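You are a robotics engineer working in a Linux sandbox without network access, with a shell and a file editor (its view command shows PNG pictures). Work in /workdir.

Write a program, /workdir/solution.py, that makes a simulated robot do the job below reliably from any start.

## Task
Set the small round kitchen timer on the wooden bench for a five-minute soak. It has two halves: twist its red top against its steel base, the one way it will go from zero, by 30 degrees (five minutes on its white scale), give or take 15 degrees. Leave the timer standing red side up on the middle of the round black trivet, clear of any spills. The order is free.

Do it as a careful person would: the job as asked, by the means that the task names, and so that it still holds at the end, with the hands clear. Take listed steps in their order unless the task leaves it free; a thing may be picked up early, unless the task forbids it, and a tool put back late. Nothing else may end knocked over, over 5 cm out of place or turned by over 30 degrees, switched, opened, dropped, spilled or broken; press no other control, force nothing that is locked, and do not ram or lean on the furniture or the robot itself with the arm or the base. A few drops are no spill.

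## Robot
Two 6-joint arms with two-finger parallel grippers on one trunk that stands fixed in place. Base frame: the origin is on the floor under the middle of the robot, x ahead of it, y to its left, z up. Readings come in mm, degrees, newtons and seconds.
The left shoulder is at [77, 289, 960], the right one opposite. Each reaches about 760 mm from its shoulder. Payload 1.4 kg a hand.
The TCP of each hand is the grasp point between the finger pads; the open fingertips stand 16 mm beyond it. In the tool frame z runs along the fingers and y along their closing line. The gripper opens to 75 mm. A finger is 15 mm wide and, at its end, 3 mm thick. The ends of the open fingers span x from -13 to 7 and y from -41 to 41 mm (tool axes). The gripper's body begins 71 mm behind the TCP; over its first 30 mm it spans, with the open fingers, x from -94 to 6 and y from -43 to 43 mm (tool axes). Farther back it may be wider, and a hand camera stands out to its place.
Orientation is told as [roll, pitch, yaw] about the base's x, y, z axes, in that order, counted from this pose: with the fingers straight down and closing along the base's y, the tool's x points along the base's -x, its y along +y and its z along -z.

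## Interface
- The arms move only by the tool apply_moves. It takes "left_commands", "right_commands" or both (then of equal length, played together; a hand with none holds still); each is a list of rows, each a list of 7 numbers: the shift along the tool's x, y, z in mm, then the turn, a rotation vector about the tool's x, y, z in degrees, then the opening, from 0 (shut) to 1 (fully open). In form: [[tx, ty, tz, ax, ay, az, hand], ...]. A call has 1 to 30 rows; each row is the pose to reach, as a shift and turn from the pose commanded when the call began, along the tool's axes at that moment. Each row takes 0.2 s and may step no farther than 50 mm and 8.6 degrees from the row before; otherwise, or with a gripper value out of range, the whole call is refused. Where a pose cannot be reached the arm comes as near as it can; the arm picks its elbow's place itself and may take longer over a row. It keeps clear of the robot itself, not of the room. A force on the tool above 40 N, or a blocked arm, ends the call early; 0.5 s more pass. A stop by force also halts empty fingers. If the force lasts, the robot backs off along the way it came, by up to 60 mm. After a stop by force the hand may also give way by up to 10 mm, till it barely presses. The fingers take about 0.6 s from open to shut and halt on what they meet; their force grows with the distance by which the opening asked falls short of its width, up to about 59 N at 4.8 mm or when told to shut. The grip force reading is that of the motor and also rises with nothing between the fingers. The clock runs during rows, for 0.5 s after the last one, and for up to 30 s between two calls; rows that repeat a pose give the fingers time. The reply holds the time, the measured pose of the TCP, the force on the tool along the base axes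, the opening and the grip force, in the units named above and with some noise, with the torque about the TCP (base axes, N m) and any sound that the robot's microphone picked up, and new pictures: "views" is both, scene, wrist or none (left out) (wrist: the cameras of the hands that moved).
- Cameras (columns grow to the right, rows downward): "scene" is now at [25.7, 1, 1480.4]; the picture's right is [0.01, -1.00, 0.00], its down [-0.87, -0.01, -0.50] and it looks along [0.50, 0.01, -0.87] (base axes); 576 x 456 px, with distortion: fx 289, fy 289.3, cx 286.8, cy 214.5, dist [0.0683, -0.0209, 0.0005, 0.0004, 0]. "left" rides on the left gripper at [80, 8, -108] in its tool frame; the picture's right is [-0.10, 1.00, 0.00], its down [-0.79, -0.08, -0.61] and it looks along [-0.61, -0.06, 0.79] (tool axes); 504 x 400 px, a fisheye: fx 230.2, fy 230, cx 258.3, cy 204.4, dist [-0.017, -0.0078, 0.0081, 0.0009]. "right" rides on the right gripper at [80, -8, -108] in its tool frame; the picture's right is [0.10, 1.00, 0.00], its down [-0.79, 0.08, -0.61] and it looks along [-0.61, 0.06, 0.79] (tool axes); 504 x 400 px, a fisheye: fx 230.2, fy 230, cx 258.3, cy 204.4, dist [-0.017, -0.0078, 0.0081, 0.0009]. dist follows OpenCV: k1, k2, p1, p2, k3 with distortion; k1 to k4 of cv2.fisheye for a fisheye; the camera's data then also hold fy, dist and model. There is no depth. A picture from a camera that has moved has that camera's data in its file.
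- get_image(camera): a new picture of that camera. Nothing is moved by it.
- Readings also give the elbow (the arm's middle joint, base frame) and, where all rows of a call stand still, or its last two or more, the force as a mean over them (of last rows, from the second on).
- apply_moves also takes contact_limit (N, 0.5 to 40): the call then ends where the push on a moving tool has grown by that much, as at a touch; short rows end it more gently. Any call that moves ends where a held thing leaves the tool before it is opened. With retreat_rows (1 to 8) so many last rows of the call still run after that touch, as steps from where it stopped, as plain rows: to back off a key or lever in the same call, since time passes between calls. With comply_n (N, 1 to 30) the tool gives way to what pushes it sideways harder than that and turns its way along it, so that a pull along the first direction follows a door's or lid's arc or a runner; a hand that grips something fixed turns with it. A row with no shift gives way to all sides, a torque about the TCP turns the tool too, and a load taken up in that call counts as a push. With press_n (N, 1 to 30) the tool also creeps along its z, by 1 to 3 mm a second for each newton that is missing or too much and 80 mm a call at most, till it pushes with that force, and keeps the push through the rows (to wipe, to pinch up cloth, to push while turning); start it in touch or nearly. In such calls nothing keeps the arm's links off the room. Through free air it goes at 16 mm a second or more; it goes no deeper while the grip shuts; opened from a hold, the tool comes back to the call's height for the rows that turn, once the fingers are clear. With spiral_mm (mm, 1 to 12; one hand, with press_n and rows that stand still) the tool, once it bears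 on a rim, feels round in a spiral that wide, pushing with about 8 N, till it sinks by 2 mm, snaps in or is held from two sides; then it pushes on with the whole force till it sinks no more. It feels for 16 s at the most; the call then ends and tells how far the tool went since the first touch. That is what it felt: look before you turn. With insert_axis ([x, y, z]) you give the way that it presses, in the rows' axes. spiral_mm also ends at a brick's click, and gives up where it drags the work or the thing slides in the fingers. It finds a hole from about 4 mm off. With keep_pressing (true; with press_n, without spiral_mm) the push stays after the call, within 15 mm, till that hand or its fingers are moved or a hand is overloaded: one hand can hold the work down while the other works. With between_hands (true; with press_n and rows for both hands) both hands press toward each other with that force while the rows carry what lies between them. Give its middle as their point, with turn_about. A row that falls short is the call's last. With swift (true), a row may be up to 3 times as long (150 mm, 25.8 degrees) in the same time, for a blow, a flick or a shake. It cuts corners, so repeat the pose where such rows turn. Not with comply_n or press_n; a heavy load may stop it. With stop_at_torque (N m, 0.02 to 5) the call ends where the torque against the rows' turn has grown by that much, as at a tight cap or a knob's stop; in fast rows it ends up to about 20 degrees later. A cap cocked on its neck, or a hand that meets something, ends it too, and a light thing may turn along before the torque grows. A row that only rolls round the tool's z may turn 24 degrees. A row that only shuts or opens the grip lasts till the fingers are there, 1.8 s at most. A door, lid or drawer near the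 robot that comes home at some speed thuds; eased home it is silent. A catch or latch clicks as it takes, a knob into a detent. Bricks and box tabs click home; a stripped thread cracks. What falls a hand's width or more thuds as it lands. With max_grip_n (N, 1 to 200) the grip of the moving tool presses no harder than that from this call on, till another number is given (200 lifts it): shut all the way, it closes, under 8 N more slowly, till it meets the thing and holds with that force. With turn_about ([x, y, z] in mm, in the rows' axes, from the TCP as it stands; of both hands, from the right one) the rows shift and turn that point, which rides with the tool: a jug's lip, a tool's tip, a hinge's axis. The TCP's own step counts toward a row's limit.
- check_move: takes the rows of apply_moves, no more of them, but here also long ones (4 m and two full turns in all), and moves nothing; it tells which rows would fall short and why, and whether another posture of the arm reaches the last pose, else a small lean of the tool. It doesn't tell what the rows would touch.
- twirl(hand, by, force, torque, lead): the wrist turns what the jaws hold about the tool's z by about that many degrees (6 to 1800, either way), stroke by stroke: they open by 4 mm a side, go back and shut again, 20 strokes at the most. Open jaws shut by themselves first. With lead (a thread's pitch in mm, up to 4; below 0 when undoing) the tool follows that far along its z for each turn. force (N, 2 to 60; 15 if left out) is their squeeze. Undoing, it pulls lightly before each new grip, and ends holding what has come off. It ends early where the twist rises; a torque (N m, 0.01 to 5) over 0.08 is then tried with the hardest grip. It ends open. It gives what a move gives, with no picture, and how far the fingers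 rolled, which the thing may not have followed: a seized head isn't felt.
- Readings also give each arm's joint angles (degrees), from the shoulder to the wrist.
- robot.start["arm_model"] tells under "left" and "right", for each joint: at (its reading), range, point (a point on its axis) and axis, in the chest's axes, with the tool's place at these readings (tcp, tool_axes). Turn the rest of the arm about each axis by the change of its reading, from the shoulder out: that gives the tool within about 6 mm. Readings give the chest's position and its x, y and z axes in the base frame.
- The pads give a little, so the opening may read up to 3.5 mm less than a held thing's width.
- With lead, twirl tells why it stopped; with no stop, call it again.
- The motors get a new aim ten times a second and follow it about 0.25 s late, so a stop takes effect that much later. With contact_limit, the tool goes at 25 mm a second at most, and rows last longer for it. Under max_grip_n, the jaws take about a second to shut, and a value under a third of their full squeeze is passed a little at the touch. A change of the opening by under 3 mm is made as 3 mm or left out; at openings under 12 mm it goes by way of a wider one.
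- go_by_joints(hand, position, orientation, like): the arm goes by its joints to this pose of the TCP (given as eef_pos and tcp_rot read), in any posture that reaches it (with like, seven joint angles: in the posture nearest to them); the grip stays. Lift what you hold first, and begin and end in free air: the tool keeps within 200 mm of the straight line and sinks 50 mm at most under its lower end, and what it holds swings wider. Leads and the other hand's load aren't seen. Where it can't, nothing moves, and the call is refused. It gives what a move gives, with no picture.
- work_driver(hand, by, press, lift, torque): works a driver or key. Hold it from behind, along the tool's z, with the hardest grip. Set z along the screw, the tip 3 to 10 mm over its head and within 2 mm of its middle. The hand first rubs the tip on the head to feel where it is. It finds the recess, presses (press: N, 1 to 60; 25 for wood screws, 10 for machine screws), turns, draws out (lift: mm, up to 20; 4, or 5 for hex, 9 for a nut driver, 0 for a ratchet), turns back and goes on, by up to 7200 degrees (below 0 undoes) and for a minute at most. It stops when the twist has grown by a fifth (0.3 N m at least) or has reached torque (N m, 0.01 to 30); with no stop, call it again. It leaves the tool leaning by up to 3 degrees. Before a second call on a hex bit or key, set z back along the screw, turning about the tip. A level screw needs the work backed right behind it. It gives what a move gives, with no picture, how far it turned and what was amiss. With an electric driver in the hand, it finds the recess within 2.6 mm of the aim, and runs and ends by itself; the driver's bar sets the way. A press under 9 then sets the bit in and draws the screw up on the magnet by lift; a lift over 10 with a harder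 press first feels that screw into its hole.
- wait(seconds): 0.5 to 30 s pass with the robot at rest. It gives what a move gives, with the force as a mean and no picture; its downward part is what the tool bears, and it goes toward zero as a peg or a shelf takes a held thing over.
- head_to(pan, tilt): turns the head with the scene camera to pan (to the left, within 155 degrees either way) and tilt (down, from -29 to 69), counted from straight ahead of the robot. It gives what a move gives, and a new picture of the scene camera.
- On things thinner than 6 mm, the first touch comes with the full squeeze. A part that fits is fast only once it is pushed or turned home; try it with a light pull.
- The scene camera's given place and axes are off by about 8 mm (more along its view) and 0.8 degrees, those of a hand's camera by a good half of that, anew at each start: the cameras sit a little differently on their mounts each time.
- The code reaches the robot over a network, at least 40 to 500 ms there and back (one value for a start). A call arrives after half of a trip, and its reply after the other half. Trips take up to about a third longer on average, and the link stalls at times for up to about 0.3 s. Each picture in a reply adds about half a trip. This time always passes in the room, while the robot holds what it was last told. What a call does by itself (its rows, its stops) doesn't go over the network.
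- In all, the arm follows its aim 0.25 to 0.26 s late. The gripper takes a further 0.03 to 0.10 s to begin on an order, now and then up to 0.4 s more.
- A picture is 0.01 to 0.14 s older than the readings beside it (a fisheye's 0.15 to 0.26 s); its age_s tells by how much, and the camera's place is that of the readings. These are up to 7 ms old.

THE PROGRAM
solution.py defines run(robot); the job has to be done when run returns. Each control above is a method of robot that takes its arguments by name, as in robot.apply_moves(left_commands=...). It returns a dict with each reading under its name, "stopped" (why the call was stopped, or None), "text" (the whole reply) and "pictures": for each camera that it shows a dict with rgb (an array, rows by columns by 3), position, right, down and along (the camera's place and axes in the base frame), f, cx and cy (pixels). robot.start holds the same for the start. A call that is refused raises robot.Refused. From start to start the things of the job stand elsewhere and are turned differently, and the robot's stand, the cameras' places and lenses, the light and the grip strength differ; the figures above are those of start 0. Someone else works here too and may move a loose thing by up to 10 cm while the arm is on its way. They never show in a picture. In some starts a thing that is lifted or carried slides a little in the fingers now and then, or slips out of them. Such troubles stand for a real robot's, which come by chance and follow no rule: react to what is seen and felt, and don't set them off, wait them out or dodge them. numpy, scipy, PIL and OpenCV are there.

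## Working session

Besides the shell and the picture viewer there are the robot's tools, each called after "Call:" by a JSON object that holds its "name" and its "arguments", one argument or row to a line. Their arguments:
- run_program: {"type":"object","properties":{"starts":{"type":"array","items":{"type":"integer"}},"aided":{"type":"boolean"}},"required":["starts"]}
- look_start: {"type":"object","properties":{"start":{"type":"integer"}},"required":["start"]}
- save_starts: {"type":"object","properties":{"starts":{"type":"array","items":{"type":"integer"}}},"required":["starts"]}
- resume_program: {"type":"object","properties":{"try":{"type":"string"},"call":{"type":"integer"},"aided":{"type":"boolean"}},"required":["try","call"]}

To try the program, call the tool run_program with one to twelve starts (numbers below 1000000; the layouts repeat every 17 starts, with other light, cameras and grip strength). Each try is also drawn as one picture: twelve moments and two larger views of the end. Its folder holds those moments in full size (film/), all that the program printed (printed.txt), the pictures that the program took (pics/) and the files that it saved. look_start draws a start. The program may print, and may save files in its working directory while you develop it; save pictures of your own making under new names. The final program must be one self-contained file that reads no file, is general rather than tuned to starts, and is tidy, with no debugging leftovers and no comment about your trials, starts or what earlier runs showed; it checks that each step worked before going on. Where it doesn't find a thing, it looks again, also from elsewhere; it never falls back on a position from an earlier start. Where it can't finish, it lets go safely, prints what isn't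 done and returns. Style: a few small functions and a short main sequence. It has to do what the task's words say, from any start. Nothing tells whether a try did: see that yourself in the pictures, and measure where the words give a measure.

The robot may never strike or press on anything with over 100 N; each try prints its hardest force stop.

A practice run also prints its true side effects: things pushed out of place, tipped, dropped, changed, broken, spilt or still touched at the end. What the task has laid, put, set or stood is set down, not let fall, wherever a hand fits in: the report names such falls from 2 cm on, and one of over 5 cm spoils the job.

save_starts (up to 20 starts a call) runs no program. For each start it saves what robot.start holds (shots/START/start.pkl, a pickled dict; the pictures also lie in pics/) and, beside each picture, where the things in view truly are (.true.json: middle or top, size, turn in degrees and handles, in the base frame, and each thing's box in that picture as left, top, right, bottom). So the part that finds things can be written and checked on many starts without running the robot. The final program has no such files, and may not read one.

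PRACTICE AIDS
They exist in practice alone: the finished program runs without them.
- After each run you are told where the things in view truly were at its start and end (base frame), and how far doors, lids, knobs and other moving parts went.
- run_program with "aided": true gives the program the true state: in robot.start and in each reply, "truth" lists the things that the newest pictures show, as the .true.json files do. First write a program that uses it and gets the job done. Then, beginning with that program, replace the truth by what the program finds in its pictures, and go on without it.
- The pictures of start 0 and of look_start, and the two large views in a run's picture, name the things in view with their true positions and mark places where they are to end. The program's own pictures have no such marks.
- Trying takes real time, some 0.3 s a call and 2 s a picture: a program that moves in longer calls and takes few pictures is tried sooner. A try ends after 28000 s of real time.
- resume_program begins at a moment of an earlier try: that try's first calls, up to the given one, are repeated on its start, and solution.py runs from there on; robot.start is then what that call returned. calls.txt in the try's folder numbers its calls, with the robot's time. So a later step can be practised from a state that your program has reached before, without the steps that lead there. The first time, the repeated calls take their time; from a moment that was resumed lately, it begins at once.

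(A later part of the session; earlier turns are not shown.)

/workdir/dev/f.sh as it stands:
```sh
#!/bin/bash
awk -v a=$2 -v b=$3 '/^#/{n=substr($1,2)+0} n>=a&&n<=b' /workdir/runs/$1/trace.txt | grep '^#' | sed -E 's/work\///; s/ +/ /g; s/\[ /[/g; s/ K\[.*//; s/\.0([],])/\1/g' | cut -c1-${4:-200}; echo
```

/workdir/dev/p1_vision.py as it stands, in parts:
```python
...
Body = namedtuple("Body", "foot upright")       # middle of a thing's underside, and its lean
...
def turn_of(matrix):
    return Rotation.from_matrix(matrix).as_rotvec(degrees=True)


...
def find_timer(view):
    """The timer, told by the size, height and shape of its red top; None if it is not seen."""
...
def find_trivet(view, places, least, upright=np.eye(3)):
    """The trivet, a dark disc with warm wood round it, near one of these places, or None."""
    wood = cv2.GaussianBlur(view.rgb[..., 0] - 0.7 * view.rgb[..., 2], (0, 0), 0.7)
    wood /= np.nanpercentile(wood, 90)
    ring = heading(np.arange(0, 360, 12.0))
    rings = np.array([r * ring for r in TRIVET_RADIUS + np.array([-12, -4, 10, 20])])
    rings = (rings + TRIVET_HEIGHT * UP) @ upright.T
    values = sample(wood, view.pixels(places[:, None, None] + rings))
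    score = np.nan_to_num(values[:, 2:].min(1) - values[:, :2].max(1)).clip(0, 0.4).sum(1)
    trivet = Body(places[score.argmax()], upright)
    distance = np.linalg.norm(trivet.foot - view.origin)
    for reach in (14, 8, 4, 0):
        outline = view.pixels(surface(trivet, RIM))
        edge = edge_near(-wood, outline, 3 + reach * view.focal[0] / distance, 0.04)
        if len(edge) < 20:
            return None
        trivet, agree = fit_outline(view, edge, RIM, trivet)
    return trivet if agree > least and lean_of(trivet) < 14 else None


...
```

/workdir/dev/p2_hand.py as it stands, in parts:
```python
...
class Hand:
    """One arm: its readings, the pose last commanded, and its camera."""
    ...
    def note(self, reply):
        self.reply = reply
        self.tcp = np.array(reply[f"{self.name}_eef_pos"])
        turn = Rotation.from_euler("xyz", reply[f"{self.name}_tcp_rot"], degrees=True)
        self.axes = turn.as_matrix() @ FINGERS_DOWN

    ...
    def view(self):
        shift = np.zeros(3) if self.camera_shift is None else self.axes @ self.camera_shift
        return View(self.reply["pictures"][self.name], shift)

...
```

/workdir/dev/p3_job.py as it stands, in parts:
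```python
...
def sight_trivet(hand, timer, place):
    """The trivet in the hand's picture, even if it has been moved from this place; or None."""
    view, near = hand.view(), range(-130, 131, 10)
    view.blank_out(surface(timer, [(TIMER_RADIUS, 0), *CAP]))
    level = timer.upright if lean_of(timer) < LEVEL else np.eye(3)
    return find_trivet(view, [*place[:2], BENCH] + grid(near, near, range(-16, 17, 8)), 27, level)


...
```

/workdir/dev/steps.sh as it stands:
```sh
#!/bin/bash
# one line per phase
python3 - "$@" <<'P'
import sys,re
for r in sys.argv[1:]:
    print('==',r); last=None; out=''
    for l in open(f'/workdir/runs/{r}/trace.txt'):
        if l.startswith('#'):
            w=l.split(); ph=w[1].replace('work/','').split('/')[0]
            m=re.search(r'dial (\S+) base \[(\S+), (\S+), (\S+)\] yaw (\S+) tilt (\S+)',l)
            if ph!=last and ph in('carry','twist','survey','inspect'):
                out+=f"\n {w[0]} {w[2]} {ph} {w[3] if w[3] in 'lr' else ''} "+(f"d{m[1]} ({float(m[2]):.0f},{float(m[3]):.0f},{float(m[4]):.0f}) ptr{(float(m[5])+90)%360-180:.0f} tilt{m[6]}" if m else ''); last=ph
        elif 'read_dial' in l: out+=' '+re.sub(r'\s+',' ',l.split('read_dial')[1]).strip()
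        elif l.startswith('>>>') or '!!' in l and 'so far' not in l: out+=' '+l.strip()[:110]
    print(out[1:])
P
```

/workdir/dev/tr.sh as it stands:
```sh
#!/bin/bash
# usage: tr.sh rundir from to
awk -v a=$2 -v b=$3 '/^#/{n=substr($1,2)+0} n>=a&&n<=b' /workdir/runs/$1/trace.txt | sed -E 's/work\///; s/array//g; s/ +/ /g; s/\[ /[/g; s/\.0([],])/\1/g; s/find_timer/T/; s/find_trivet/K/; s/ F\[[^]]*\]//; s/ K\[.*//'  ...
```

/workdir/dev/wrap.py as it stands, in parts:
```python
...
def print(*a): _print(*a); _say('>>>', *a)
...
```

```bash
cd /workdir; dev/steps.sh 018_start36 018_start32 018_start29 018_start34 | cut -c1-200; dev/tr.sh 018_start36 3 45 280 | head -60
```

```text
== 018_start36
 #1 t2.9 survey l d0.0 (523,65,757) ptr167 tilt0
 #4 t11.3 inspect l d0.0 (523,65,757) ptr167 tilt0 [166. 1.5]
 #6 t15.5 carry l d0.0 (523,65,757) ptr167 tilt0 >>> Trouble: the trivet is not where it was seen
 #30 t54.9 survey l d1.0 (529,60,757) ptr168 tilt0
 #32 t60.3 inspect l d1.0 (529,60,757) ptr168 tilt0 [166.5 2. ]
 #34 t64.5 carry l d1.0 (529,60,757) ptr168 tilt0 >>> Trouble: the fingers do not get round the timer
 #47 t86.4 survey l d1.0 (529,60,757) ptr168 tilt0
 #52 t98.2 inspect l d1.0 (529,60,757) ptr168 tilt0 [166.7 2.3]
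 #54 t102.5 carry l d1.0 (529,60,757) ptr168 tilt0 >>> Trouble: the trivet is not where it was seen
 #78 t139.2 survey l d0.9 (534,56,757) ptr167 tilt0
 #83 t150.6 inspect l d0.9 (534,56,757) ptr167 tilt0 [166.4 2. ]
 #85 t154.8 carry l d0.9 (534,56,757) ptr167 tilt0 >>> Trouble: the fingers do not get round the timer
 #98 t176.8 survey l d0.9 (534,56,757) ptr167 tilt0
 #103 t188.5 inspect l d0.9 (534,56,757) ptr167 tilt0 [166.4 2. ]
 #105 t192.7 carry l d0.9 (534,56,757) ptr167 tilt0 >>> Trouble: the trivet is not where it was seen
 #133 t239.5 survey l d1.0 (539,53,757) ptr168 tilt0
 #135 t244.9 inspect l d1.0 (539,53,757) ptr168 tilt0 [166.7 2. ]
 #137 t249.1 carry l d1.0 (539,53,757) ptr168 tilt0 >>> Trouble: the trivet is not where it was seen >>> Not done: the timer is not seen to be set or placed
== 018_start32
 #1 t2.3 survey l d0.0 (532,205,757) ptr-168 tilt0
 #4 t11.3 inspect l d0.0 (532,205,757) ptr-168 tilt0 [192. 0.9]
 #6 t14.9 carry l d0.0 (532,205,757) ptr-168 tilt0
 #24 t43.2 inspect l d0.0 (548,7,775) ptr147 tilt0 [146.3 1. ]
 #25 t45.3 twist l d0.0 (548,7,775) ptr147 tilt0
 #36 t67.1 inspect l d0.0 (546,3,775) ptr114 tilt0 [112.4 -1. ]
 #37 t69.2 twist l d0.0 (546,3,775) ptr114 tilt0
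 #49 t97.9 inspect r d33.1 (545,2,775) ptr113 tilt0 None None None
 #53 t107.6 carry r d32.1 (545,2,775) ptr113 tilt0
 #74 t145.2 inspect l d22.7 (553,15,775) ptr-180 tilt0 [179.7 23.8]
 #76 t151.2 survey l d22.1 (553,15,775) ptr-180 tilt0 >>> The timer is set to five minutes and stands on the middle of the trivet.
== 018_start29
 #1 t2.9 survey l d0.0 (572,48,757) ptr-133 tilt0
 #4 t12.2 inspect l d0.0 (572,48,757) ptr-133 tilt0 None [229.1 1.6]
 #7 t18.7 carry l d0.0 (572,48,757) ptr-133 tilt0 !! stopped in row 4 (left hand): the held thing left the tool; the commanded pose is now the measured one >>> Trouble: the timer is not between the fi
 #19 t38.2 survey l d0.0 (534,45,757) ptr-139 tilt0
 #24 t51.3 inspect r d0.0 (534,45,757) ptr-139 tilt0 [-139. 0.5]
 #26 t54.6 carry r d0.0 (534,45,757) ptr-139 tilt0 >>> Trouble: the fingers do not get round the timer
 #39 t80.4 survey r d0.0 (534,45,757) ptr-139 tilt0
 #41 t86.6 inspect r d0.0 (534,45,757) ptr-139 tilt0 [-138.9 0.5]
 #43 t89.8 carry r d0.0 (534,45,757) ptr-139 tilt0
 #64 t122.7 inspect r d0.5 (492,-167,775) ptr-163 tilt0 [-163.7 0.7]
 #65 t124.9 twist r d0.5 (492,-167,775) ptr-163 tilt0
 #76 t147.2 inspect r d32.3 (492,-167,775) ptr-164 tilt0 [-164.8 32. ]
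 #77 t150.4 survey r d31.9 (492,-167,775) ptr-164 tilt0 >>> The timer is set to five minutes and stands on the middle of the trivet.
== 018_start34
 #1 t3.1 survey l d0.0 (380,21,757) ptr1 tilt0
 #4 t12.0 inspect r d0.0 (380,21,757) ptr1 tilt0 None None None
 #8 t24.0 carry r d0.0 (380,21,757) ptr1 tilt0 !! stopped in row 3 (right hand): the held thing left the tool; the commanded pose is now the measured one >>> Trouble: the timer is not between the fing
 #15 t35.4 survey r d0.2 (373,11,757) ptr-5 tilt0
 #20 t47.7 inspect r d0.2 (373,11,757) ptr-5 tilt0 None None None
 #24 t59.8 carry r d0.2 (373,11,757) ptr-5 tilt0
 #42 t89.8 inspect r d0.0 (490,-145,775) ptr80 tilt0 None None [86.7 4.1]
 #45 t102.5 twist r d0.0 (490,-145,775) ptr80 tilt0
 #56 t124.1 inspect r d28.5 (491,-146,775) ptr80 tilt0 None None [86.8 32.6]
 #59 t136.3 survey r d27.2 (491,-146,775) ptr80 tilt0 >>> The timer is set to five minutes and stands on the middle of the trivet.

#3 survey/overviews t7.0 dial 0.0 base [523, 65, 757] yaw -103.0 tilt 0 | T (([520.3, 72.6, 740. ]), ([-0.5, 3.1])) | K (([483.8, -107.1, 739.9]), ([0.7, 1.6]))
#4 inspect/hover t11.3 l p[518.9 74.1 887.9] r[-0.3 -30.2 -25.9] lag[-1.4 1.5 3.9] w75.1 dial 0.0 base [523, 65, 757] yaw -103.0 tilt 0 | T (([524.1, 57.7, 741.4]), ([-2.6, -1. ]))
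#5 inspect/hover t12.9 l p[525.7 62.1 849.4] r[-1.9 -30.9 -26.2] lag[2.5 2. 9.1] w75.1 dial 0.0 base [523, 65, 757] yaw -103.0 tilt 0 | T (([523.3, 58.8, 742.3]), ([-2.5, -1. ])) | read_dial [166. 1.5]
#6 carry/grasp/hover t15.5 l p[520.6 60.2 835.1] r[-1.9 -48.7 -53.2] lag[-1.8 -1. -6.1] w75.1 dial 0.0 base [523, 65, 757] yaw -103.0 tilt 0 | T (([525.5, 63. , 744.2]), ([-2.5, -0.8]))
#7 carry/grasp t16.9 l p[524.9 67.4 834.9] r[-0.8 -49.5 -54.4] lag[-1.1 -0.5 -4.3] w75.1 dial 0.0 base [523, 65, 757] yaw -103.0 tilt 0 | T (([524.9, 63.2, 744.2]), ([-2.6, -0.6]))
#8 carry/grasp t18.9 l p[526.3 65.2 820.4] r[0.4 -50.6 -55.5] lag[1.1 -1.5 6. ] w75.1 dial 0.0 base [523, 65, 757] yaw -103.0 tilt 0 | T (([523.9, 62.7, 743.2]), ([-2. , -0.5]))
#9 carry/grasp t20.4 l p[524.4 65.7 809. ] r[0.3 -50.5 -55.4] lag[2.2 -0.8 5.8] w75.1 dial 0.0 base [523, 65, 757] yaw -103.0 tilt 0 | T (([524.4, 63. , 742.8]), ([-1.6, -0.6]))
#10 carry/grasp t22.0 l p[524.2 64.8 797.9] r[0.4 -50.6 -55.6] lag[2.5 -0.6 7. ] w75.1 dial 0.0 base [523, 65, 757] yaw -103.0 tilt 0 | T (([523.3, 62.3, 742.9]), ([-1.4, -0.1]))
#11 carry/grasp/set_opening t23.8 l p[524. 64.1 798.1] r[0.3 -50.9 -55.6] lag[2.3 -1.3 7.2] w60.7 dial -0.0 base [524, 66, 757] yaw -103.0 tilt 0
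#12 carry/lift t25.3 l p[510.9 69.7 805.9] r[-2.9 -47.7 -53. ] lag[-10.8 4.3 -20. ] w60.7 dial 2.1 base [508, 72, 763] yaw -101.0 tilt 4
#13 carry/lift t26.6 l p[511.1 69.9 834.1] r[-2.8 -47.8 -53.1] lag[-10.6 4.5 -19. ] w60.7 dial 2.0 base [508, 72, 792] yaw -101.0 tilt 4
#14 carry/travel t28.2 l p[503.6 14.1 841.1] r[0.1 -48.1 -44.2] lag[-9. 7.7 -11.7] w60.7 dial 1.8 base [502, 17, 799] yaw -90.0 tilt 3
#15 carry/travel t29.9 l p[493.6 -46.7 833.8] r[1. -50.2 -33.4] lag[-8.3 9.1 -11.3] w60.7 dial 1.6 base [494, -43, 792] yaw -79.0 tilt 1
#16 carry/travel t32.0 l p[486.5 -110.4 836.2] r[0.9 -51.5 -22.2] lag[-5.6 5.7 -8.2] w60.7 dial 1.4 base [489, -107, 793] yaw -68.0 tilt 2 | T (([488.8, -109.1, 779.7]), ([0.5, -0.7])) | K (([483.5, -120.1, 742.2]), ([-1.6, 0.1]))
#17 carry/centre_over/travel t33.6 l p[481.2 -120. 832.2] r[1.1 -51.4 -22.4] lag[-5.7 6.1 -9.4] w60.7 dial 1.3 base [484, -116, 790] yaw -68.0 tilt 2 | T (([479.9, -118.4, 776. ]), ([0.6, -0. ])) | K None
#18 carry/travel t35.7 l p[492.6 -59.5 820.6] r[0.2 -49.9 -32.1] lag[-8.6 5.2 -21.3] w60.5 dial 1.1 base [491, -58, 777] yaw -79.0 tilt 1
#19 carry/travel t37.4 l p[510.1 1.7 834.3] r[-0.9 -51.1 -43. ] lag[-8.2 4.2 -19.8] w60.5 dial 1.0 base [509, 2, 791] yaw -90.0 tilt 0
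#20 carry/travel t39.5 l p[523.5 63.4 834.3] r[-1.4 -51.7 -54.2] lag[-8.7 3.5 -18.6] w60.5 dial 1.0 base [522, 62, 792] yaw -102.0 tilt 1
#21 carry/set_down t41.2 l p[527.4 62.7 833.1] r[-0.4 -52.6 -55. ] lag[-5.3 2.1 -4.8] w60.5 dial 1.0 base [527, 61, 791] yaw -102.0 tilt 2
#22 carry/set_down t42.7 l p[524.6 63.8 819.6] r[-0.4 -52.5 -55. ] lag[-4.7 1.8 -3.3] w60.5 dial 1.0 base [524, 62, 778] yaw -102.0 tilt 2
#23 carry/set_down t44.2 l p[522.9 64.6 803.4] r[-0.5 -52.5 -54.9] lag[-5.8 2.3 -4.5] w60.5 dial 1.0 base [522, 63, 762] yaw -102.0 tilt 1
#24 carry/set_down t45.4 l p[523.5 64.3 799.2] r[-0.5 -52.6 -55. ] lag[-6.3 2.5 -3.7] w60.5 dial 1.1 base [523, 63, 758] yaw -102.0 tilt 2
#25 carry/set_down t46.5 l p[526.7 62.5 799.6] r[0.3 -53.4 -55.7] lag[-3.6 0.9 1.7] w60.5 dial 1.0 base [527, 61, 758] yaw -102.0 tilt 2
#26 carry/set_down t47.6 l p[529. 61.4 799.6] r[0.9 -54.3 -56.4] lag[1.2 -1.8 6.7] w60.5 dial 1.0 base [530, 59, 759] yaw -102.0 tilt 3
#27 carry/set_down/let_go t48.5 l p[528.9 60.9 800.1] r[0.9 -54.3 -56.4] lag[-0.1 -0.5 0.5] w60.5 dial 1.0 base [530, 59, 759] yaw -102.0 tilt 3
#28 set_down/let_go/set_opening t49.7 l p[528.5 60.5 800.1] r[0.9 -54.3 -56.4] lag[-0.5 -0.9 0.5] w74.5 dial 1.0 base [529, 60, 757] yaw -102.0 tilt 0
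#29 carry/set_down/let_go t51.4 l p[525.6 61.7 851.3] r[0. -53.6 -55.7] lag[-2.9 1.2 -8.8] w74.5 dial 1.0 base [529, 60, 757] yaw -102.0 tilt 0 |>>> Trouble: the trivet is not where it was seen
#30 survey/park t54.9 l p[299.7 377.8 999.7] r[0. -0.1 0.1] lag[-0.3 -2.2 -0.3] w74.5 dial 1.0 base [529, 60, 757] yaw -102.0 tilt 0
#31 survey/overviews t56.1 dial 1.0 base [529, 60, 757] yaw -102.0 tilt 0 | T (([526.4, 67.5, 740. ]), ([-0.5, 2.8])) | K (([483.7, -106.9, 739.9]), ([0.6, 1.7]))
#32 inspect/hover t60.3 l p[524.4 68.1 886.4] r[-0.4 -30. -26.1] lag[-2. 0.6 2.4] w74.5 dial 1.0 base [529, 60, 757] yaw -102.0 tilt 0 | T (([530. , 52.5, 741.5]), ([-2.6, -0.9]))
#33 inspect/hover t62.0 l p[533.2 54.2 849.6] r[-1.8 -30.9 -26.5] lag[4.1 -0.8 9.2] w74.5 dial 1.0 base [529, 60, 757] yaw -102.0 tilt 0 | T (([529.2, 53.8, 742.2]), ([-2.4, -1. ])) | read_dial [166.5 2. ]
#34 carry/grasp/hover t64.5 l p[526.9 54.8 834.1] r[-1.7 -48.3 -53.3] lag[-1.4 -1.3 -7. ] w74.5 dial 1.0 base [529, 60, 757] yaw -102.0 tilt 0 | T (([530.9, 57.9, 744.4]), ([-2.5, -0.7]))
#35 carry/grasp t66.0 l p[529.2 62.7 833.2] r[-1.5 -49.6 -53.7] lag[-2. -0.3 -7.2] w74.5 dial 1.0 base [529, 60, 757] yaw -102.0 tilt 0 | T (([530.8, 58.5, 744.5]), ([-2.4, -0.6]))
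#36 carry/grasp t67.6 l p[534.8 60.2 825.6] r[0.1 -51.2 -54.9] lag[2.7 -1.3 8. ] w74.5 dial 1.0 base [529, 60, 757] yaw -102.0 tilt 0 | T (([530.4, 58.8, 743.5]), ([-2.3, -0.5]))
#37 carry/grasp t69.3 l p[529.1 61.8 807.3] r[-0.1 -51. -54.8] lag[2.1 -0.9 5.8] w74.5 dial 1.0 base [529, 60, 757] yaw -102.0 tilt 0 | T (([529.9, 58.8, 742.8]), ([-1.4, -0.4]))
#38 carry/grasp t70.8 l p[529.3 61.2 796.9] r[-0.1 -51. -54.8] lag[1.8 0.2 6. ] w74.5 dial 1.0 base [529, 60, 757] yaw -102.0 tilt 0 | T (([525.4, 79.9, 744.4]), ([-0.4, -1.2]))
#39 carry/grasp t72.9 l p[522.8 77.9 823.2] r[-0.6 -50.5 -54.4] lag[1.1 -2.4 -4.2] w74.5 dial 1.0 base [529, 60, 757] yaw -102.0 tilt 0 | T (([530.4, 58.3, 744.4]), ([-2.1, -0.8]))
#40 carry/grasp t74.6 l p[528.5 64.7 836. ] r[-0.3 -50.8 -55. ] lag[0.4 0.7 -1.6] w74.5 dial 1.0 base [529, 60, 757] yaw -102.0 tilt 0 | T (([529.2, 55.4, 744. ]), ([-2.5, -0.6]))
#41 carry/grasp t76.5 l p[531.1 58.5 818.8] r[0.1 -51.2 -55.3] lag[2.9 0.9 7.3] w74.5 dial 1.0 base [529, 60, 757] yaw -102.0 tilt 0 | T (([528.7, 56.4, 743.1]), ([-2.2, -0.5]))
#42 carry/grasp t78.2 l p[529. 58.6 796.2] r[0.1 -51.2 -55.3] lag[3.7 1. 6.4] w74.5 dial 1.0 base [529, 60, 757] yaw -102.0 tilt 0 | T (([524. , 78.3, 743.7]), ([-0. , -0.3]))
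#43 carry/grasp t80.2 l p[522.3 74.5 823.1] r[-0.5 -50.7 -54.5] lag[2.4 -2.9 -3.2] w74.5 dial 1.0 base [529, 60, 757] yaw -102.0 tilt 0 | T (([529.9, 58.7, 744.4]), ([-2. , -0.3]))
#44 carry/grasp t81.9 l p[525.7 65.6 832.4] r[-0.6 -50.6 -54.7] lag[-1.3 0.9 -4.1] w74.5 dial 1.0 base [529, 60, 757] yaw -102.0 tilt 0 | T (([529.2, 55.7, 744.2]), ([-2.4, -0.5]))
#45 carry/grasp t83.6 l p[528.8 58.9 816.5] r[-0.7 -50.5 -54.7] lag[-1.1 1.4 2.3] w74.5 dial 1.0 base [529, 60, 757] yaw -102.0 tilt 0 | T (([529.2, 57.7, 743.5]), ([-1.6, -0.6]))
```

```bash
cd /workdir; cat dev/t8.py dev/base.py dev/ev.py; cat dev/t4.py
```

```text
import sys,pickle,json,time,glob; sys.path.insert(0,'dev')
exec(open('dev/p1_vision.py').read()+open('dev/p2_hand.py').read()+open('dev/p3_job.py').read())
np.set_printoptions(precision=1,suppress=True,linewidth=200)
_f=fit_outline; last={}
def fit_outline(*a,**k):
    o=_f(*a,**k); last['e']=a[1]; last['b']=o[0]; print('   fit',len(a[1]),o[1],o[0].foot,turn_of(o[0].upright)); return o
ims=[]
for arg in sys.argv[1:]:
    r,i=arg.split(':'); log=pickle.load(open('runs/'+r+'/log.pkl','rb'))
    tag,kw,rep,ex=log[int(i)]; n=ex['hand']
    class R: start=log[0][2]
    h=Hand(R,n); h.note(rep); h.camera_shift=ex['shift']; v=h.view(); print(arg)
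    t=find_timer(v); print(sight_trivet(h,t,t.foot) is not None)
    im=rep['pictures'][n]['rgb'][...,::-1].copy()
    P=lambda p:p.round().astype(np.int32)
    cv2.polylines(im,[cv2.convexHull(P(v.pixels(surface(last['b'],RIM))))],True,(255,255,0),1)
    for p in P(last['e']): cv2.circle(im,tuple(map(int,p)),1,(0,255,0),-1)
    ims.append(im[:330])
while len(ims)%2: ims.append(ims[0]*0)
cv2.imwrite('dev/v.png',np.vstack([np.hstack(ims[k:k+2]) for k in range(0,len(ims),2)]))
import numpy as np, cv2, pickle
from scipy.spatial.transform import Rotation as Rot
np.set_printoptions(precision=1,suppress=True,linewidth=200)
DOWN=np.diag([-1.,1.,-1.])
def rpy(r,p,y): return Rot.from_euler('xyz',[r,p,y],degrees=True).as_matrix()@DOWN
class B:
    def __init__(s,robot):
        s.r=robot; s.last=robot.start; s.grip={'left':1.,'right':1.}; s.log=[]
        s.cmd={h:s.pose(h) for h in ('left','right')}
    def pose(s,h): return np.array(s.last[h+'_eef_pos'],float), rpy(*s.last[h+'_tcp_rot'])
    def note(s,tag,rep,h):
        s.last=rep; s.log.append((tag,rep))
        t=''
        for o in rep.get('truth',[]) or []:
            if rep['pictures'] and o['name']=='dial': t+=' dial %s'%(o['now'])
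            if rep['pictures'] and o['name']=='kitchen timer': t+=' base %s yaw %s tilt %s'%(o['centre'],o['yaw'],o['tilt'])
        p,R=s.pose(h)
        print(tag,'t',rep['t'],'p',p,'err',p-s.cmd[h][0],Rot.from_matrix(R@s.cmd[h][1].T).as_rotvec(degrees=True),'F',rep[h+'_contact_force'],'w',rep[h+'_gripper_width'],rep['stopped'] or '',t)
        for l in rep['text'].split('\n'):
            if not l.startswith(('t:','left_','right_','chest','head','left joints','right joints')): print('      !!',l)
        return rep
    def go(s,h,p=None,R=None,grip=None,views='none',step=30,turn=7,tag='go',hold=0,**kw):
        p0,R0=s.cmd[h]
        if p is None: p=p0
        if R is None: R=R0
        if grip is not None: s.grip[h]=grip
        d=R0.T@(np.array(p)-p0); rv=Rot.from_matrix(R0.T@R).as_rotvec(degrees=True)
        n=int(max(1,np.ceil(np.linalg.norm(d)/step),np.ceil(np.linalg.norm(rv)/turn)))
        rows=[[*(d*k/n),*(rv*k/n),s.grip[h]] for k in range(1,n+1)]
        rows+= [rows[-1]]*hold
        return s.rows(h,rows,views,tag,**kw)
    def rel(s,h,d,**kw): return s.go(h,s.cmd[h][0]+d,tag=str(d),**kw)
    def rows(s,h,rows,views='none',tag='rows',**kw):
        rows=[[float(v) for v in r] for r in rows]
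        s.grip[h]=rows[-1][6]
        p0,R0=s.cmd[h]; s.cmd[h]=(p0+R0@rows[-1][:3],R0@Rot.from_rotvec(rows[-1][3:6],degrees=True).as_matrix())
        return s.note(tag,s.r.apply_moves(**{h+'_commands':rows},views=views,**kw),h)
    def save(s): pickle.dump(s.log,open('log.pkl','wb'))
import sys,pickle,glob,time,os
os.environ['OMP_NUM_THREADS']='1'; os.environ['OPENBLAS_NUM_THREADS']='1'
exec(open('dev/p1_vision.py').read()+open('dev/p2_hand.py').read()+open('dev/p3_job.py').read())
np.set_printoptions(precision=1,suppress=True,linewidth=200)
from multiprocessing import Pool
_f=fit_outline; last={}
def fit_outline(*a,**k):
    o=_f(*a,**k); last['n']=o[1]; return o
def one(r):
    log=pickle.load(open(r+'/log.pkl','rb')); out=[]; K=None; seen=0
    class R: start=log[0][2]
    H={n:Hand(R,n) for n in('left','right')}
    for i,(tag,kw,rep,ex) in enumerate(log):
        tr={o['name']:o for o in rep.get('truth') or [] if 'centre' in o}
        if 'trivet' in tr: K=np.array(tr['trivet']['centre'])
        n=ex.get('hand')
        if n not in rep.get('pictures',{}) or 'kitchen timer' not in tr or 'grasp' in tag or 'park' in tag or K is None: continue
        T=np.array(tr['kitchen timer']['centre'])
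        if apart(T,K)>70 or tr['kitchen timer']['tilt']>12: continue
        seen+=1
        if seen>10: break
        h=H[n]; h.note(rep); h.camera_shift=ex['shift']
        t=find_timer(h.view())
        if t is None: out.append((r[5:],i,'no timer')); continue
        t0=time.time(); k=sight_trivet(h,t,K+np.random.default_rng(i).uniform(-40,40,3)); dt=time.time()-t0
        if k is None: out.append((r[5:],i,'no trivet')); continue
        miss=k.upright.T@(t.foot-k.foot); true=T-[0,0,17]-(K-[0,0,9])
        out.append((r[5:],i,miss-true,last['n'],dt))
    return out
runs=[r for g in sys.argv[1:] for r in sorted(glob.glob('runs/'+g))]
with Pool(4) as p: res=sum(p.map(one,runs),[])
ok=[x for x in res if len(x)>3]
print([x for x in res if len(x)==3]); e=np.array([x[2] for x in ok]); a=np.array([x[3] for x in ok])
print(len(ok),'mean',e.mean(0),'sd',e.std(0),'max',abs(e).max(0),'agree',np.sort(a)[:12],'dt %.2f'%np.mean([x[4] for x in ok]))
for x in sorted(ok,key=lambda x:-np.linalg.norm(x[2]))[:6]: print(x[:4])
import sys,pickle,json,time,glob; sys.path.insert(0,'dev')
exec(open('dev/p1_vision.py').read()+open('dev/p2_hand.py').read())
np.set_printoptions(precision=1,suppress=True,linewidth=200)
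_f=fit_outline; last={}
def fit_outline(*a,**k):
    o=_f(*a,**k); last['e']=a[1]; last['b']=o[0]; print('   fit',len(a[1]),o[1],o[0].foot,turn_of(o[0].upright)); return o
log=pickle.load(open(sys.argv[1]+'/log.pkl','rb')); ims=[]
for i in map(int,sys.argv[2:]):
    tag,kw,rep,ex=log[i]; n=ex['hand']
    ax=Rotation.from_euler("xyz", rep[n+"_tcp_rot"], degrees=True).as_matrix()@FINGERS_DOWN
    v=View(rep['pictures'][n],ax@ex['shift']); print(i); find_timer(v)
    c=last['e'].mean(0).astype(int); x0,y0=c[0]-80,c[1]-70; S=3
    im=cv2.resize(rep['pictures'][n]['rgb'][y0:y0+120,x0:x0+160,::-1].copy(),None,fx=S,fy=S,interpolation=cv2.INTER_CUBIC)
    P=lambda p:((p-[x0,y0]+.5)*S-.5).round().astype(np.int32)
    cv2.polylines(im,[cv2.convexHull(P(v.pixels(surface(last['b'],CAP))))],True,(255,255,0),1)
    for p in P(last['e']): cv2.circle(im,tuple(map(int,p)),1,(0,255,0),-1)
    ims.append(im)
while len(ims)%2: ims.append(ims[0]*0)
cv2.imwrite('dev/v.png',np.vstack([np.hstack(ims[k:k+2]) for k in range(0,len(ims),2)]))
```

```bash
cd /workdir; python3 dev/t8.py 018_start36:16 018_start36:17 | cut -c1-150; cp dev/v.png dev/v1.png; python3 dev/t4.py runs/018_start36 37 38 42 10 | cut -c1-150; dev/tr.sh 018_start29 26 38 260
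```

```text
018_start36:16
   fit 83 60 [ 488.8 -109.1  779.7] [ 0.5 -0.7  0. ]
   fit 49 42 [ 483.4 -120.1  742.2] [-1.5  0.2  0. ]
   fit 47 38 [ 483.5 -120.1  742.2] [-1.6  0.2  0. ]
   fit 47 41 [ 483.5 -120.1  742.2] [-1.6  0.1  0. ]
   fit 47 41 [ 483.5 -120.1  742.1] [-1.6  0.1  0. ]
True
018_start36:17
   fit 86 64 [ 479.9 -118.4  776. ] [ 0.6 -0.   0. ]
   fit 53 41 [ 483.7 -120.6  742.1] [-1.5  0.1 -0. ]
   fit 49 40 [ 483.7 -120.6  742.1] [-1.4  0.3  0. ]
   fit 48 42 [ 483.8 -120.6  742.1] [-1.4  0.3  0. ]
   fit 48 42 [ 483.7 -120.6  742.1] [-1.4  0.3  0. ]
True
37
   fit 87 18 [ 987.8 -421.   740.1] [-1.3 -1.4  0. ]
   fit 90 69 [529.9  58.8 742.8] [-1.4 -0.4  0. ]
38
   fit 82 52 [525.4  79.9 744.4] [-0.4 -1.2  0. ]
42
   fit 85 51 [524.   78.3 743.7] [-0.  -0.3  0. ]
10
   fit 90 25 [ 793.  -202.5  740.2] [-0.3  0.8  0. ]
   fit 84 55 [523.3  62.3 742.9] [-1.4 -0.1  0. ]

#26 carry/grasp/hover t54.6 r p[528.8 63.5 853. ] r[1.9 -40.2 37.8] lag[2.2 -0.6 -7.9] w75.0 dial 0.0 base [534, 45, 757] yaw -49.0 tilt 0 | T (([531.5, 70. , 762.8]), ([6.9, -4.4]))
#27 carry/grasp t56.1 r p[519.4 59.2 840.8] r[3.6 -38.5 37.5] lag[-3. -0.7 -17.9] w75.0 dial 0.0 base [534, 45, 757] yaw -49.0 tilt 0 | T (([532.8, 67. , 764.1]), ([7. , -4.6]))
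#28 carry/grasp t57.9 r p[527.3 55. 853.8] r[3.6 -39.1 37.3] lag[-1.4 -1.9 -16.3] w75.0 dial 0.0 base [534, 45, 757] yaw -49.0 tilt 0 | T (([533.4, 67.4, 763.6]), ([6.7, -4.5]))
#29 carry/grasp t59.8 r p[533.6 60.3 848.9] r[3.6 -40.8 37.4] lag[3.9 -1.3 3.7] w75.0 dial 0.0 base [534, 45, 757] yaw -49.0 tilt 0 | T (([532.3, 67.5, 761.7]), ([6.8, -4.5]))
#30 carry/grasp t61.4 r p[519.2 52.2 824.6] r[3.6 -38. 37.5] lag[-2.3 -6.1 -21.5] w75.0 dial 0.0 base [534, 45, 757] yaw -49.0 tilt 0 | T (([530.5, 66.1, 764.7]), ([6.7, -4.6]))
#31 carry/grasp t63.3 r p[526.1 57.1 858.9] r[3.6 -39. 37.5] lag[0.4 -4.7 -15.4] w75.0 dial 0.0 base [534, 45, 757] yaw -49.0 tilt 0 | T (([532. , 69.3, 763.7]), ([6.5, -4.3]))
#32 carry/grasp t65.2 r p[531.2 65.1 849.9] r[3.6 -40.9 37.8] lag[4.5 -1.5 5.4] w75.0 dial 0.0 base [534, 45, 757] yaw -49.0 tilt 0 | T (([531. , 70. , 761.6]), ([6.8, -4.6]))
#33 carry/grasp t66.8 r p[517.8 55.5 825.9] r[3.6 -38.3 37.7] lag[-1.6 -5.4 -18.4] w75.0 dial 0.0 base [534, 45, 757] yaw -49.0 tilt 0 | T (([530.7, 67.7, 764.4]), ([6.9, -4.8]))
#34 carry/grasp t68.7 r p[522.4 58.1 853.1] r[3.6 -38.9 37.7] lag[-2.4 -4.3 -17.8] w75.0 dial 0.0 base [534, 45, 757] yaw -49.0 tilt 0 | T (([531.9, 70. , 764. ]), ([6.8, -4.4]))
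#35 carry/grasp t70.7 r p[527.9 62.1 846. ] r[3.6 -40. 37.7] lag[-1.4 -4.4 -1.1] w75.0 dial 0.0 base [534, 45, 757] yaw -49.0 tilt 0 | T (([531.4, 68.4, 761.3]), ([6.6, -4.6]))
#36 carry/grasp t72.4 r p[530.3 64.6 832.2] r[3.6 -41. 37.8] lag[2.7 -0.6 4.4] w75.0 dial 0.0 base [534, 45, 757] yaw -49.0 tilt 0 | T (([530.4, 68. , 761.6]), ([6.9, -4.8]))
#37 carry/grasp t74.2 r p[519. 56. 829.8] r[3.6 -39.1 37.7] lag[-1.2 -2. -15.5] w75.0 dial 0.0 base [534, 45, 757] yaw -49.0 tilt 0 | T (([531.5, 67.6, 767. ]), ([7.1, -5. ]))
#38 carry/grasp t76.1 r p[522.1 56.1 854.2] r[3.6 -39. 37.6] lag[-2.8 -2.5 -16.2] w75.0 dial 0.0 base [534, 45, 757] yaw -49.0 tilt 0 | T (([532.6, 67.7, 764.1]), ([6.5, -4.3])) |>>> Trouble: the fingers do not get round the timer
```

View /workdir/dev/v1.png

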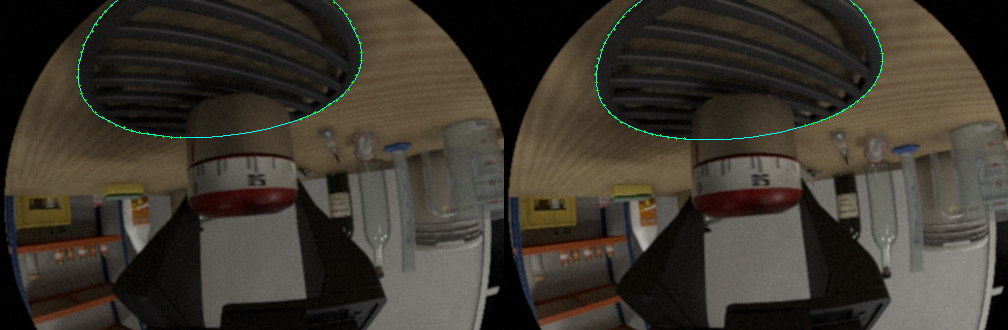

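View /workdir/dev/v.png

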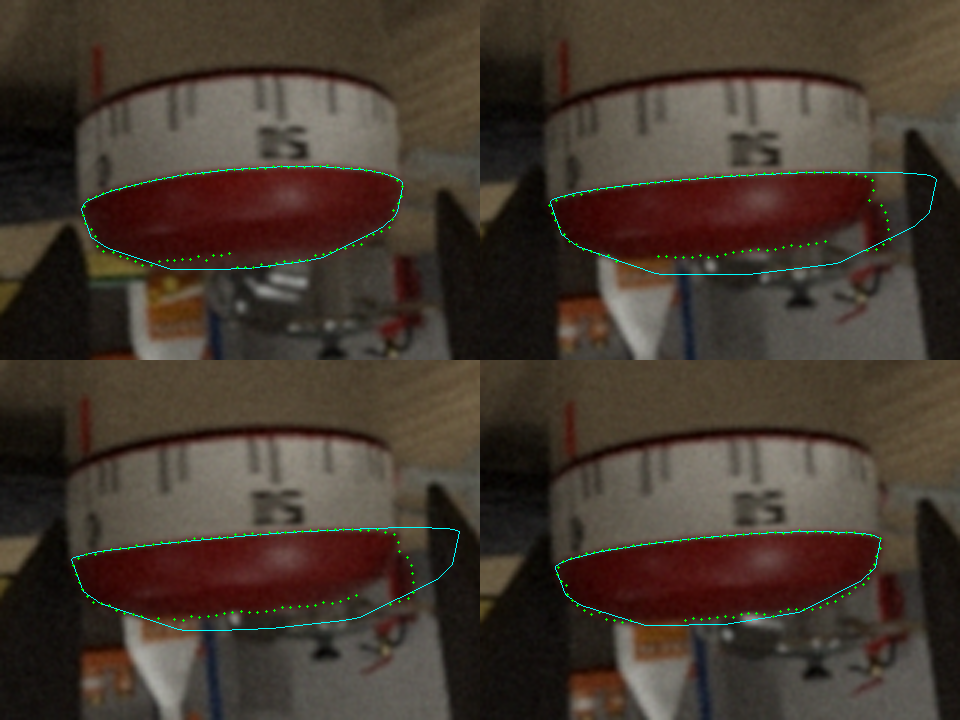

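```bash
cd /workdir; cat > dev/t10.py <<'P'
import sys,pickle
exec(open('dev/p1_vision.py').read().replace('    trivet = Body(places[score.argmax()], upright)','    trivet = Body(places[score.argmax()], upright); o=np.argsort(-score)[:4]; print(places[o].tolist(),score[o].round(2)); cv2.imwrite("dev/v.png",np.uint8(np.nan_to_num(wood*200).clip(0,255)))')+open('dev/p2_hand.py').read()+open('dev/p3_job.py').read())
np.set_printoptions(precision=1,suppress=True,linewidth=200)
_f=fit_outline
def fit_outline(*a,**k):
    o=_f(*a,**k); print('   fit',len(a[1]),o[1],o[0].foot,turn_of(o[0].upright)); return o
r,i=sys.argv[1].split(':'); log=pickle.load(open('runs/'+r+'/log.pkl','rb'))
tag,kw,rep,ex=log[int(i)]; n=ex['hand']
class R: start=log[0][2]
h=Hand(R,n); h.note(rep); h.camera_shift=ex['shift']; t=find_timer(h.view())
print(sight_trivet(h,t,np.array(eval(sys.argv[2]))))
P
python3 dev/t10.py 018_start36:17 '[483.5,-120.1,742.2]' | cut -c1-250; dev/f.sh 018_start32 28 48; dev/f.sh 018_start32 62 74
```

```text
   fit 86 64 [ 479.9 -118.4  776. ] [ 0.6 -0.   0. ]
[[493.5, -130.1, 740.0], [483.5, -130.1, 740.0], [483.5, -120.1, 740.0], [473.5, -120.1, 740.0]] [6.1 5.8 5.6 4.6]
   fit 64 15 [ 492.1 -140.4  740.5] [ 4.1  0.1 -0. ]
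   fit 55 16 [ 493.3 -141.8  739.9] [ 4.3 -2.1  0.1]
   fit 49 17 [ 493.5 -143.3  738.7] [ 4.  -2.8  0.1]
   fit 40 22 [ 494.8 -146.1  736.5] [ 3.5 -3.8  0.2]
None
#28 twist/grasp t50.7 l p[545.9 3.1 812.1] r[-0.4 -32.1 -14.6] lag[2.7 -0.9 8.6] F[-0.6 -0.4 1.2] w75.0 dial 0.0 base [548, 7, 775] yaw -123.0 tilt 0
#29 twist/grasp/set_opening t52.5 l p[545.6 3.4 811.6] r[-0.3 -32. -14.5] lag[2.4 -0.6 8.1] F[-2.9 3.7 2.1] w60.9 dial 0.0 base [548, 7, 775] yaw -123.0 tilt 0
#30 twist t55.4 l p[541.8 4.6 808.1] r[0. -31. -14.8] lag[53. -32. 70.4] F[-0.4 1.4 12. ] w60.9 dial 0.0 base [547, 7, 775] yaw -123.0 tilt 0
#31 twist t58.4 l p[542.8 2.9 807.5] r[-0.3 -31.3 -47.2] lag[54. -33.7 69.8] F[1.5 -0.9 13.8] w60.9 dial 0.0 base [546, 3, 775] yaw -156.0 tilt 0
#32 twist t61.4 l p[545.5 2.1 811.9] r[0.1 -31.9 -47.7] lag[-0.1 -1.3 0.3] F[-6.1 3.1 -1.8] w60.9 dial 0.0 base [546, 3, 775] yaw -156.0 tilt 0
#33 twist/let_go t62.3 l p[545.6 2.1 812.2] r[0.1 -31.9 -47.6] lag[0.1 0. 0.3] F[0.5 -1. -1.3] w60.9 dial 0.0 base [546, 3, 775] yaw -156.0 tilt 0
#34 twist/let_go/set_opening t63.5 l p[545.6 2.2 812.2] r[0. -31.9 -47.6] lag[0.1 0.1 0.3] F[1.5 -1.4 -0.4] w75.0 dial 0.0 base [546, 3, 775] yaw -156.0 tilt 0
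#35 twist/let_go t65.4 l p[542.5 4.6 859.3] r[-0.4 -30.7 -47.4] lag[-3.1 2.4 -12.9] F[-0.7 -0.6 -2.4] w75.0 dial 0.0 base [546, 3, 775] yaw -156.0 tilt 0
#36 inspect/hover t67.1 l p[546.6 4.2 851.8] r[-0.1 -33.2 -31.4] lag[-0.6 1. -7.1] F[4.2 -2.3 -1. ] w75.0 dial 0.0 base [546, 3, 775] yaw -156.0 tilt 0
#37 twist/grasp/hover t69.2 l p[544.9 -0.2 866.5] r[-1. -32.8 -13.9] lag[0.7 0.1 6.8] F[-4.8 5.2 -0.7] w75.0 dial 0.0 base [546, 3, 775] yaw -156.0 tilt 0
#38 twist/grasp t70.9 l p[544. 0.4 849.3] r[0.1 -31.8 -14.3] lag[0.7 1.1 7.4] F[-3.1 1.9 0.2] w75.0 dial 0.0 base [546, 3, 775] yaw -156.0 tilt 0
#39 twist/grasp t72.6 l p[544. -3.1 827.4] r[0.1 -31.9 -14.3] lag[1.1 -1.3 8.4] F[0.4 -0.2 0.6] w75.0 dial 0.0 base [546, 3, 775] yaw -156.0 tilt 0
#40 twist/grasp t74.4 l p[544.1 -1.4 816. ] r[0.1 -32. -14.2] lag[1.3 -1.7 10. ] F[0.7 0.1 2.6] w75.0 dial 0.0 base [546, 3, 775] yaw -156.0 tilt 0
#41 twist/grasp/set_opening t76.2 l p[544.3 -1.2 815.8] r[0.2 -32. -14.3] lag[1.5 -1.5 9.8] F[-1.1 1.2 2.1] w60.7 dial 0.1 base [546, 2, 775] yaw -156.0 tilt 0
#42 twist t79.2 l p[541. -0. 811.7] r[0.3 -31. -14.5] lag[53.3 -32.2 70.8] F[-4.3 3.1 13.3] w60.7 dial 0.0 base [546, 2, 775] yaw -156.0 tilt 0
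#43 twist t82.4 l p[540.8 0.1 811.4] r[0.3 -31.2 -49.4] lag[53.1 -32.1 70.5] F[-5.1 3.3 12.4] w60.7 dial 34.6 base [545, 2, 775] yaw -157.0 tilt 0
#44 twist t85.3 l p[544.1 -1.5 816.1] r[0.7 -31.8 -49.5] lag[-0.2 -0.3 0.3] F[6.6 -4.2 0.8] w60.7 dial 34.3 base [546, 2, 775] yaw -157.0 tilt 0
#45 twist/let_go t86.3 l p[543.8 -1. 815.7] r[0.5 -31.7 -49.3] lag[-0.3 0.5 -0.4] F[-5.9 3.2 -0.9] w60.7 dial 34.3 base [545, 2, 775] yaw -157.0 tilt 0
#46 twist/let_go/set_opening t87.9 l p[544.1 -0.5 815.7] r[0.5 -31.7 -49.3] lag[0. 1. -0.4] F[0.9 -0.5 0.1] w74.8 dial 34.1 base [545, 2, 775] yaw -157.0 tilt 0
#47 twist/let_go t89.5 l p[542.4 0.6 864.5] r[0.1 -30.9 -49.2] lag[-1.7 1.1 -11.2] F[6.9 -3.8 -1.1] w74.8 dial 33.9 base [545, 2, 775] yaw -157.0 tilt 0
#48 park t93.5 l p[301. 376.1 998.1] r[-0.5 0.9 0. ] lag[1. -3.9 -1.9] F[1.1 -0.2 -1.7] w74.8 dial 33.5 base [545, 2, 775] yaw -157.0 tilt 0

#62 carry/travel t121.9 r p[531.6 5.4 837.6] r[-1.1 -42. 9.6] lag[-8.4 -4.1 -19.3] F[8.7 8.4 -3.3] w60.5 dial 29.4 base [531, 5, 793] yaw -133.0 tilt 3
#63 carry/travel t123.7 r p[532.7 7.7 833. ] r[0.9 -43.3 32.3] lag[-9.1 -3.7 -20.8] F[5.2 4.7 -3.2] w60.5 dial 29.2 base [532, 8, 789] yaw -110.0 tilt 4
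#64 carry/travel t125.9 r p[538. 12. 848.6] r[0.5 -46.9 56.7] lag[-5.4 -3. -6.6] F[-4.1 -3. -1.5] w60.5 dial 29.0 base [537, 15, 806] yaw -86.0 tilt 6
#65 carry/set_down t127.8 r p[541. 8.3 830.7] r[1.4 -46.2 56.5] lag[-9.9 -6.1 -9.5] F[-8.3 -4.4 0.3] w60.5 dial 28.8 base [539, 11, 788] yaw -85.0 tilt 6
#66 carry/set_down t129.2 r p[546.7 12. 820.6] r[1.4 -46.2 56.5] lag[-9. -5.5 -9.6] F[-6.4 -2.6 -1.2] w60.5 dial 28.7 base [546, 14, 778] yaw -86.0 tilt 6
#67 carry/set_down t130.4 r p[548.5 12.4 820.4] r[1.1 -46.6 56.7] lag[-6.4 -4.6 -4.8] F[-3.4 -1.3 0.9] w60.5 dial 28.4 base [547, 15, 778] yaw -86.0 tilt 6
#68 carry/set_down t131.5 r p[550.7 14.1 820.4] r[0.3 -47.5 57.3] lag[-1.7 -1.9 0.2] F[1.1 1.2 1.1] w60.5 dial 27.9 base [550, 17, 778] yaw -86.0 tilt 6
#69 carry/set_down t132.7 r p[553.2 14.6 820.6] r[-0.6 -48.9 58. ] lag[3.3 1.1 5.4] F[3.8 2.3 2.7] w60.5 dial 23.9 base [554, 18, 779] yaw -90.0 tilt 7
#70 carry/set_down/let_go t133.8 r p[553.3 14.5 820.6] r[-0.6 -48.9 58. ] lag[0.1 -0.1 0. ] F[-3. -1.8 -0.1] w60.5 dial 23.9 base [554, 18, 779] yaw -90.0 tilt 7
#71 set_down/let_go/set_opening t134.8 r p[553.4 14.4 820.7] r[-0.6 -48.9 58. ] lag[0.2 -0.2 0.1] F[-1.1 -0.4 0. ] w75.0 dial 23.8 base [553, 15, 775] yaw -90.0 tilt 0
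#72 carry/set_down/let_go t136.6 r p[549.8 13.7 870. ] r[0.2 -48. 57.5] lag[-3.6 -0.7 -10.7] F[-0.7 -0.4 -2.8] w75.0 dial 23.6 base [553, 15, 775] yaw -90.0 tilt 0
#73 park t140.8 r p[299.8 -377.3 994.5] r[0.5 0.6 -0.2] lag[-0.2 2.7 -5.5] F[-2.5 2. -3.6] w75.0 dial 23.2 base [553, 15, 775] yaw -90.0 tilt 0
#74 inspect/hover t145.2 l p[552. 16.9 917.2] r[-0.5 -33.9 -29.5] lag[-1.2 2.3 6.6] F[-6.4 4.5 -1.7] w74.8 dial 22.7 base [553, 15, 775] yaw -90.0 tilt 0
```

View /workdir/dev/v.png

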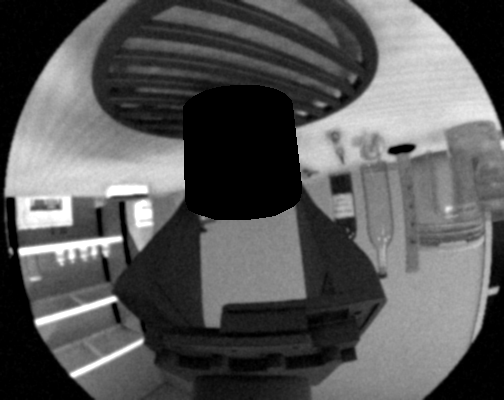

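```bash
cd /workdir; cat > dev/tw.py <<'P'
import re,glob,sys,numpy as np
rows=[]
for f in sorted(sum([glob.glob('runs/'+g+'/trace.txt') for g in sys.argv[1:]],[])):
    L=open(f).read().split('\n'); T=None
    for i,l in enumerate(L):
        if 'find_timer' in l and 'None' not in l:
            v=[float(x) for x in re.findall(r'-?\d+\.\d*',l)]; T=v
        if l.startswith('#') and 'twist/grasp/set_opening' in l:
            S=[x for x in L[i:i+12] if x.startswith('#')][:4]
            if len(S)<4 or 'twist' not in S[3].split()[1]: continue
            g=lambda s,k:np.array([float(x) for x in re.search(k+r'\[([^\]]*)\]',s)[1].split()])
            d=lambda s:float(re.search(r'dial (\S+)',s)[1]); y=lambda s:float(re.search(r'yaw (\S+)',s)[1])
            try: rows.append((f[5:-10],S[0].split()[0],g(S[0],' p')[2]-T[2],-g(S[0],' r')[1],g(S[0],' r')[2]-g(S[2],' r')[2],d(S[3])-d(S[0]),(y(S[3])-y(S[0])+180)%360-180,g(S[2],' F')[2],float(re.search(r' w(\S+)',S[0])[1]),'775' in S[0]))
            except Exception as e: pass
for r in sorted(rows,key=lambda r:r[2]-16*np.cos(np.radians(r[3]))-7*np.sin(np.radians(r[3]))): print('%-12s %-4s grip %.1f tilt %2.0f hand %4.0f dial %5.1f base %4.0f F %4.1f w %.1f %s'%r,'low %.1f'%(r[2]-16*np.cos(np.radians(r[3]))-7*np.sin(np.radians(r[3]))))
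P
python3 dev/tw.py '009*' '01*' | head -90
```

```text
018_start30  #29  grip 49.0 tilt 15 hand   32 dial   0.0 base  -34 F 13.8 w 61.0 True low 31.7
018_start29  #69  grip 50.6 tilt 15 hand   33 dial  32.5 base   -1 F 13.8 w 60.8 True low 33.3
018_start37  #76  grip 51.0 tilt 20 hand   34 dial  33.2 base   -1 F 15.1 w 60.8 True low 33.6
018_start32  #29  grip 51.0 tilt 32 hand   33 dial   0.0 base  -33 F 13.8 w 60.9 True low 33.7
018_start31  #61  grip 51.3 tilt 28 hand   34 dial  34.4 base   -1 F 13.1 w 60.8 True low 33.9
018_start39  #70  grip 52.4 tilt 15 hand   33 dial  32.2 base   -1 F 15.3 w 60.7 True low 35.1
018_start33  #33  grip 52.7 tilt 16 hand   34 dial  33.8 base   -1 F 13.5 w 60.5 True low 35.4
018_start38  #44  grip 52.9 tilt 15 hand   34 dial  33.4 base   -1 F 13.2 w 60.8 True low 35.6
018_start30  #41  grip 53.0 tilt 16 hand   33 dial  33.5 base    0 F 14.1 w 60.8 True low 35.7
018_start40  #36  grip 53.3 tilt 24 hand   32 dial  32.2 base    0 F 13.2 w 60.8 True low 35.8
018_start34  #49  grip 53.2 tilt 15 hand   29 dial  29.1 base    0 F 15.2 w 60.6 True low 35.9
017_start24  #35  grip 53.4 tilt 25 hand   33 dial  33.3 base   -1 F 15.1 w 60.5 True low 35.9
018_start35  #51  grip 53.6 tilt 25 hand   34 dial  33.5 base   -1 F 13.0 w 60.7 True low 36.1
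015_start20  #57  grip 52.6 tilt 44 hand   36 dial  32.4 base   -1 F 10.1 w 60.9 True low 36.3
015_start14  #37  grip 53.5 tilt 36 hand   32 dial  33.4 base    0 F  0.6 w 60.5 True low 36.5
015_start6   #39  grip 53.8 tilt 37 hand   32 dial  32.0 base   -1 F 11.9 w 60.5 True low 36.8
014_start14  #38  grip 54.1 tilt 37 hand   -0 dial  -0.1 base    1 F  0.9 w 60.7 True low 37.1
018_start32  #41  grip 55.1 tilt 32 hand   35 dial  34.2 base   -1 F 12.4 w 60.7 True low 37.8
015_start5   #69  grip 54.7 tilt 47 hand   37 dial  35.6 base    1 F  9.5 w 60.8 True low 38.7
```

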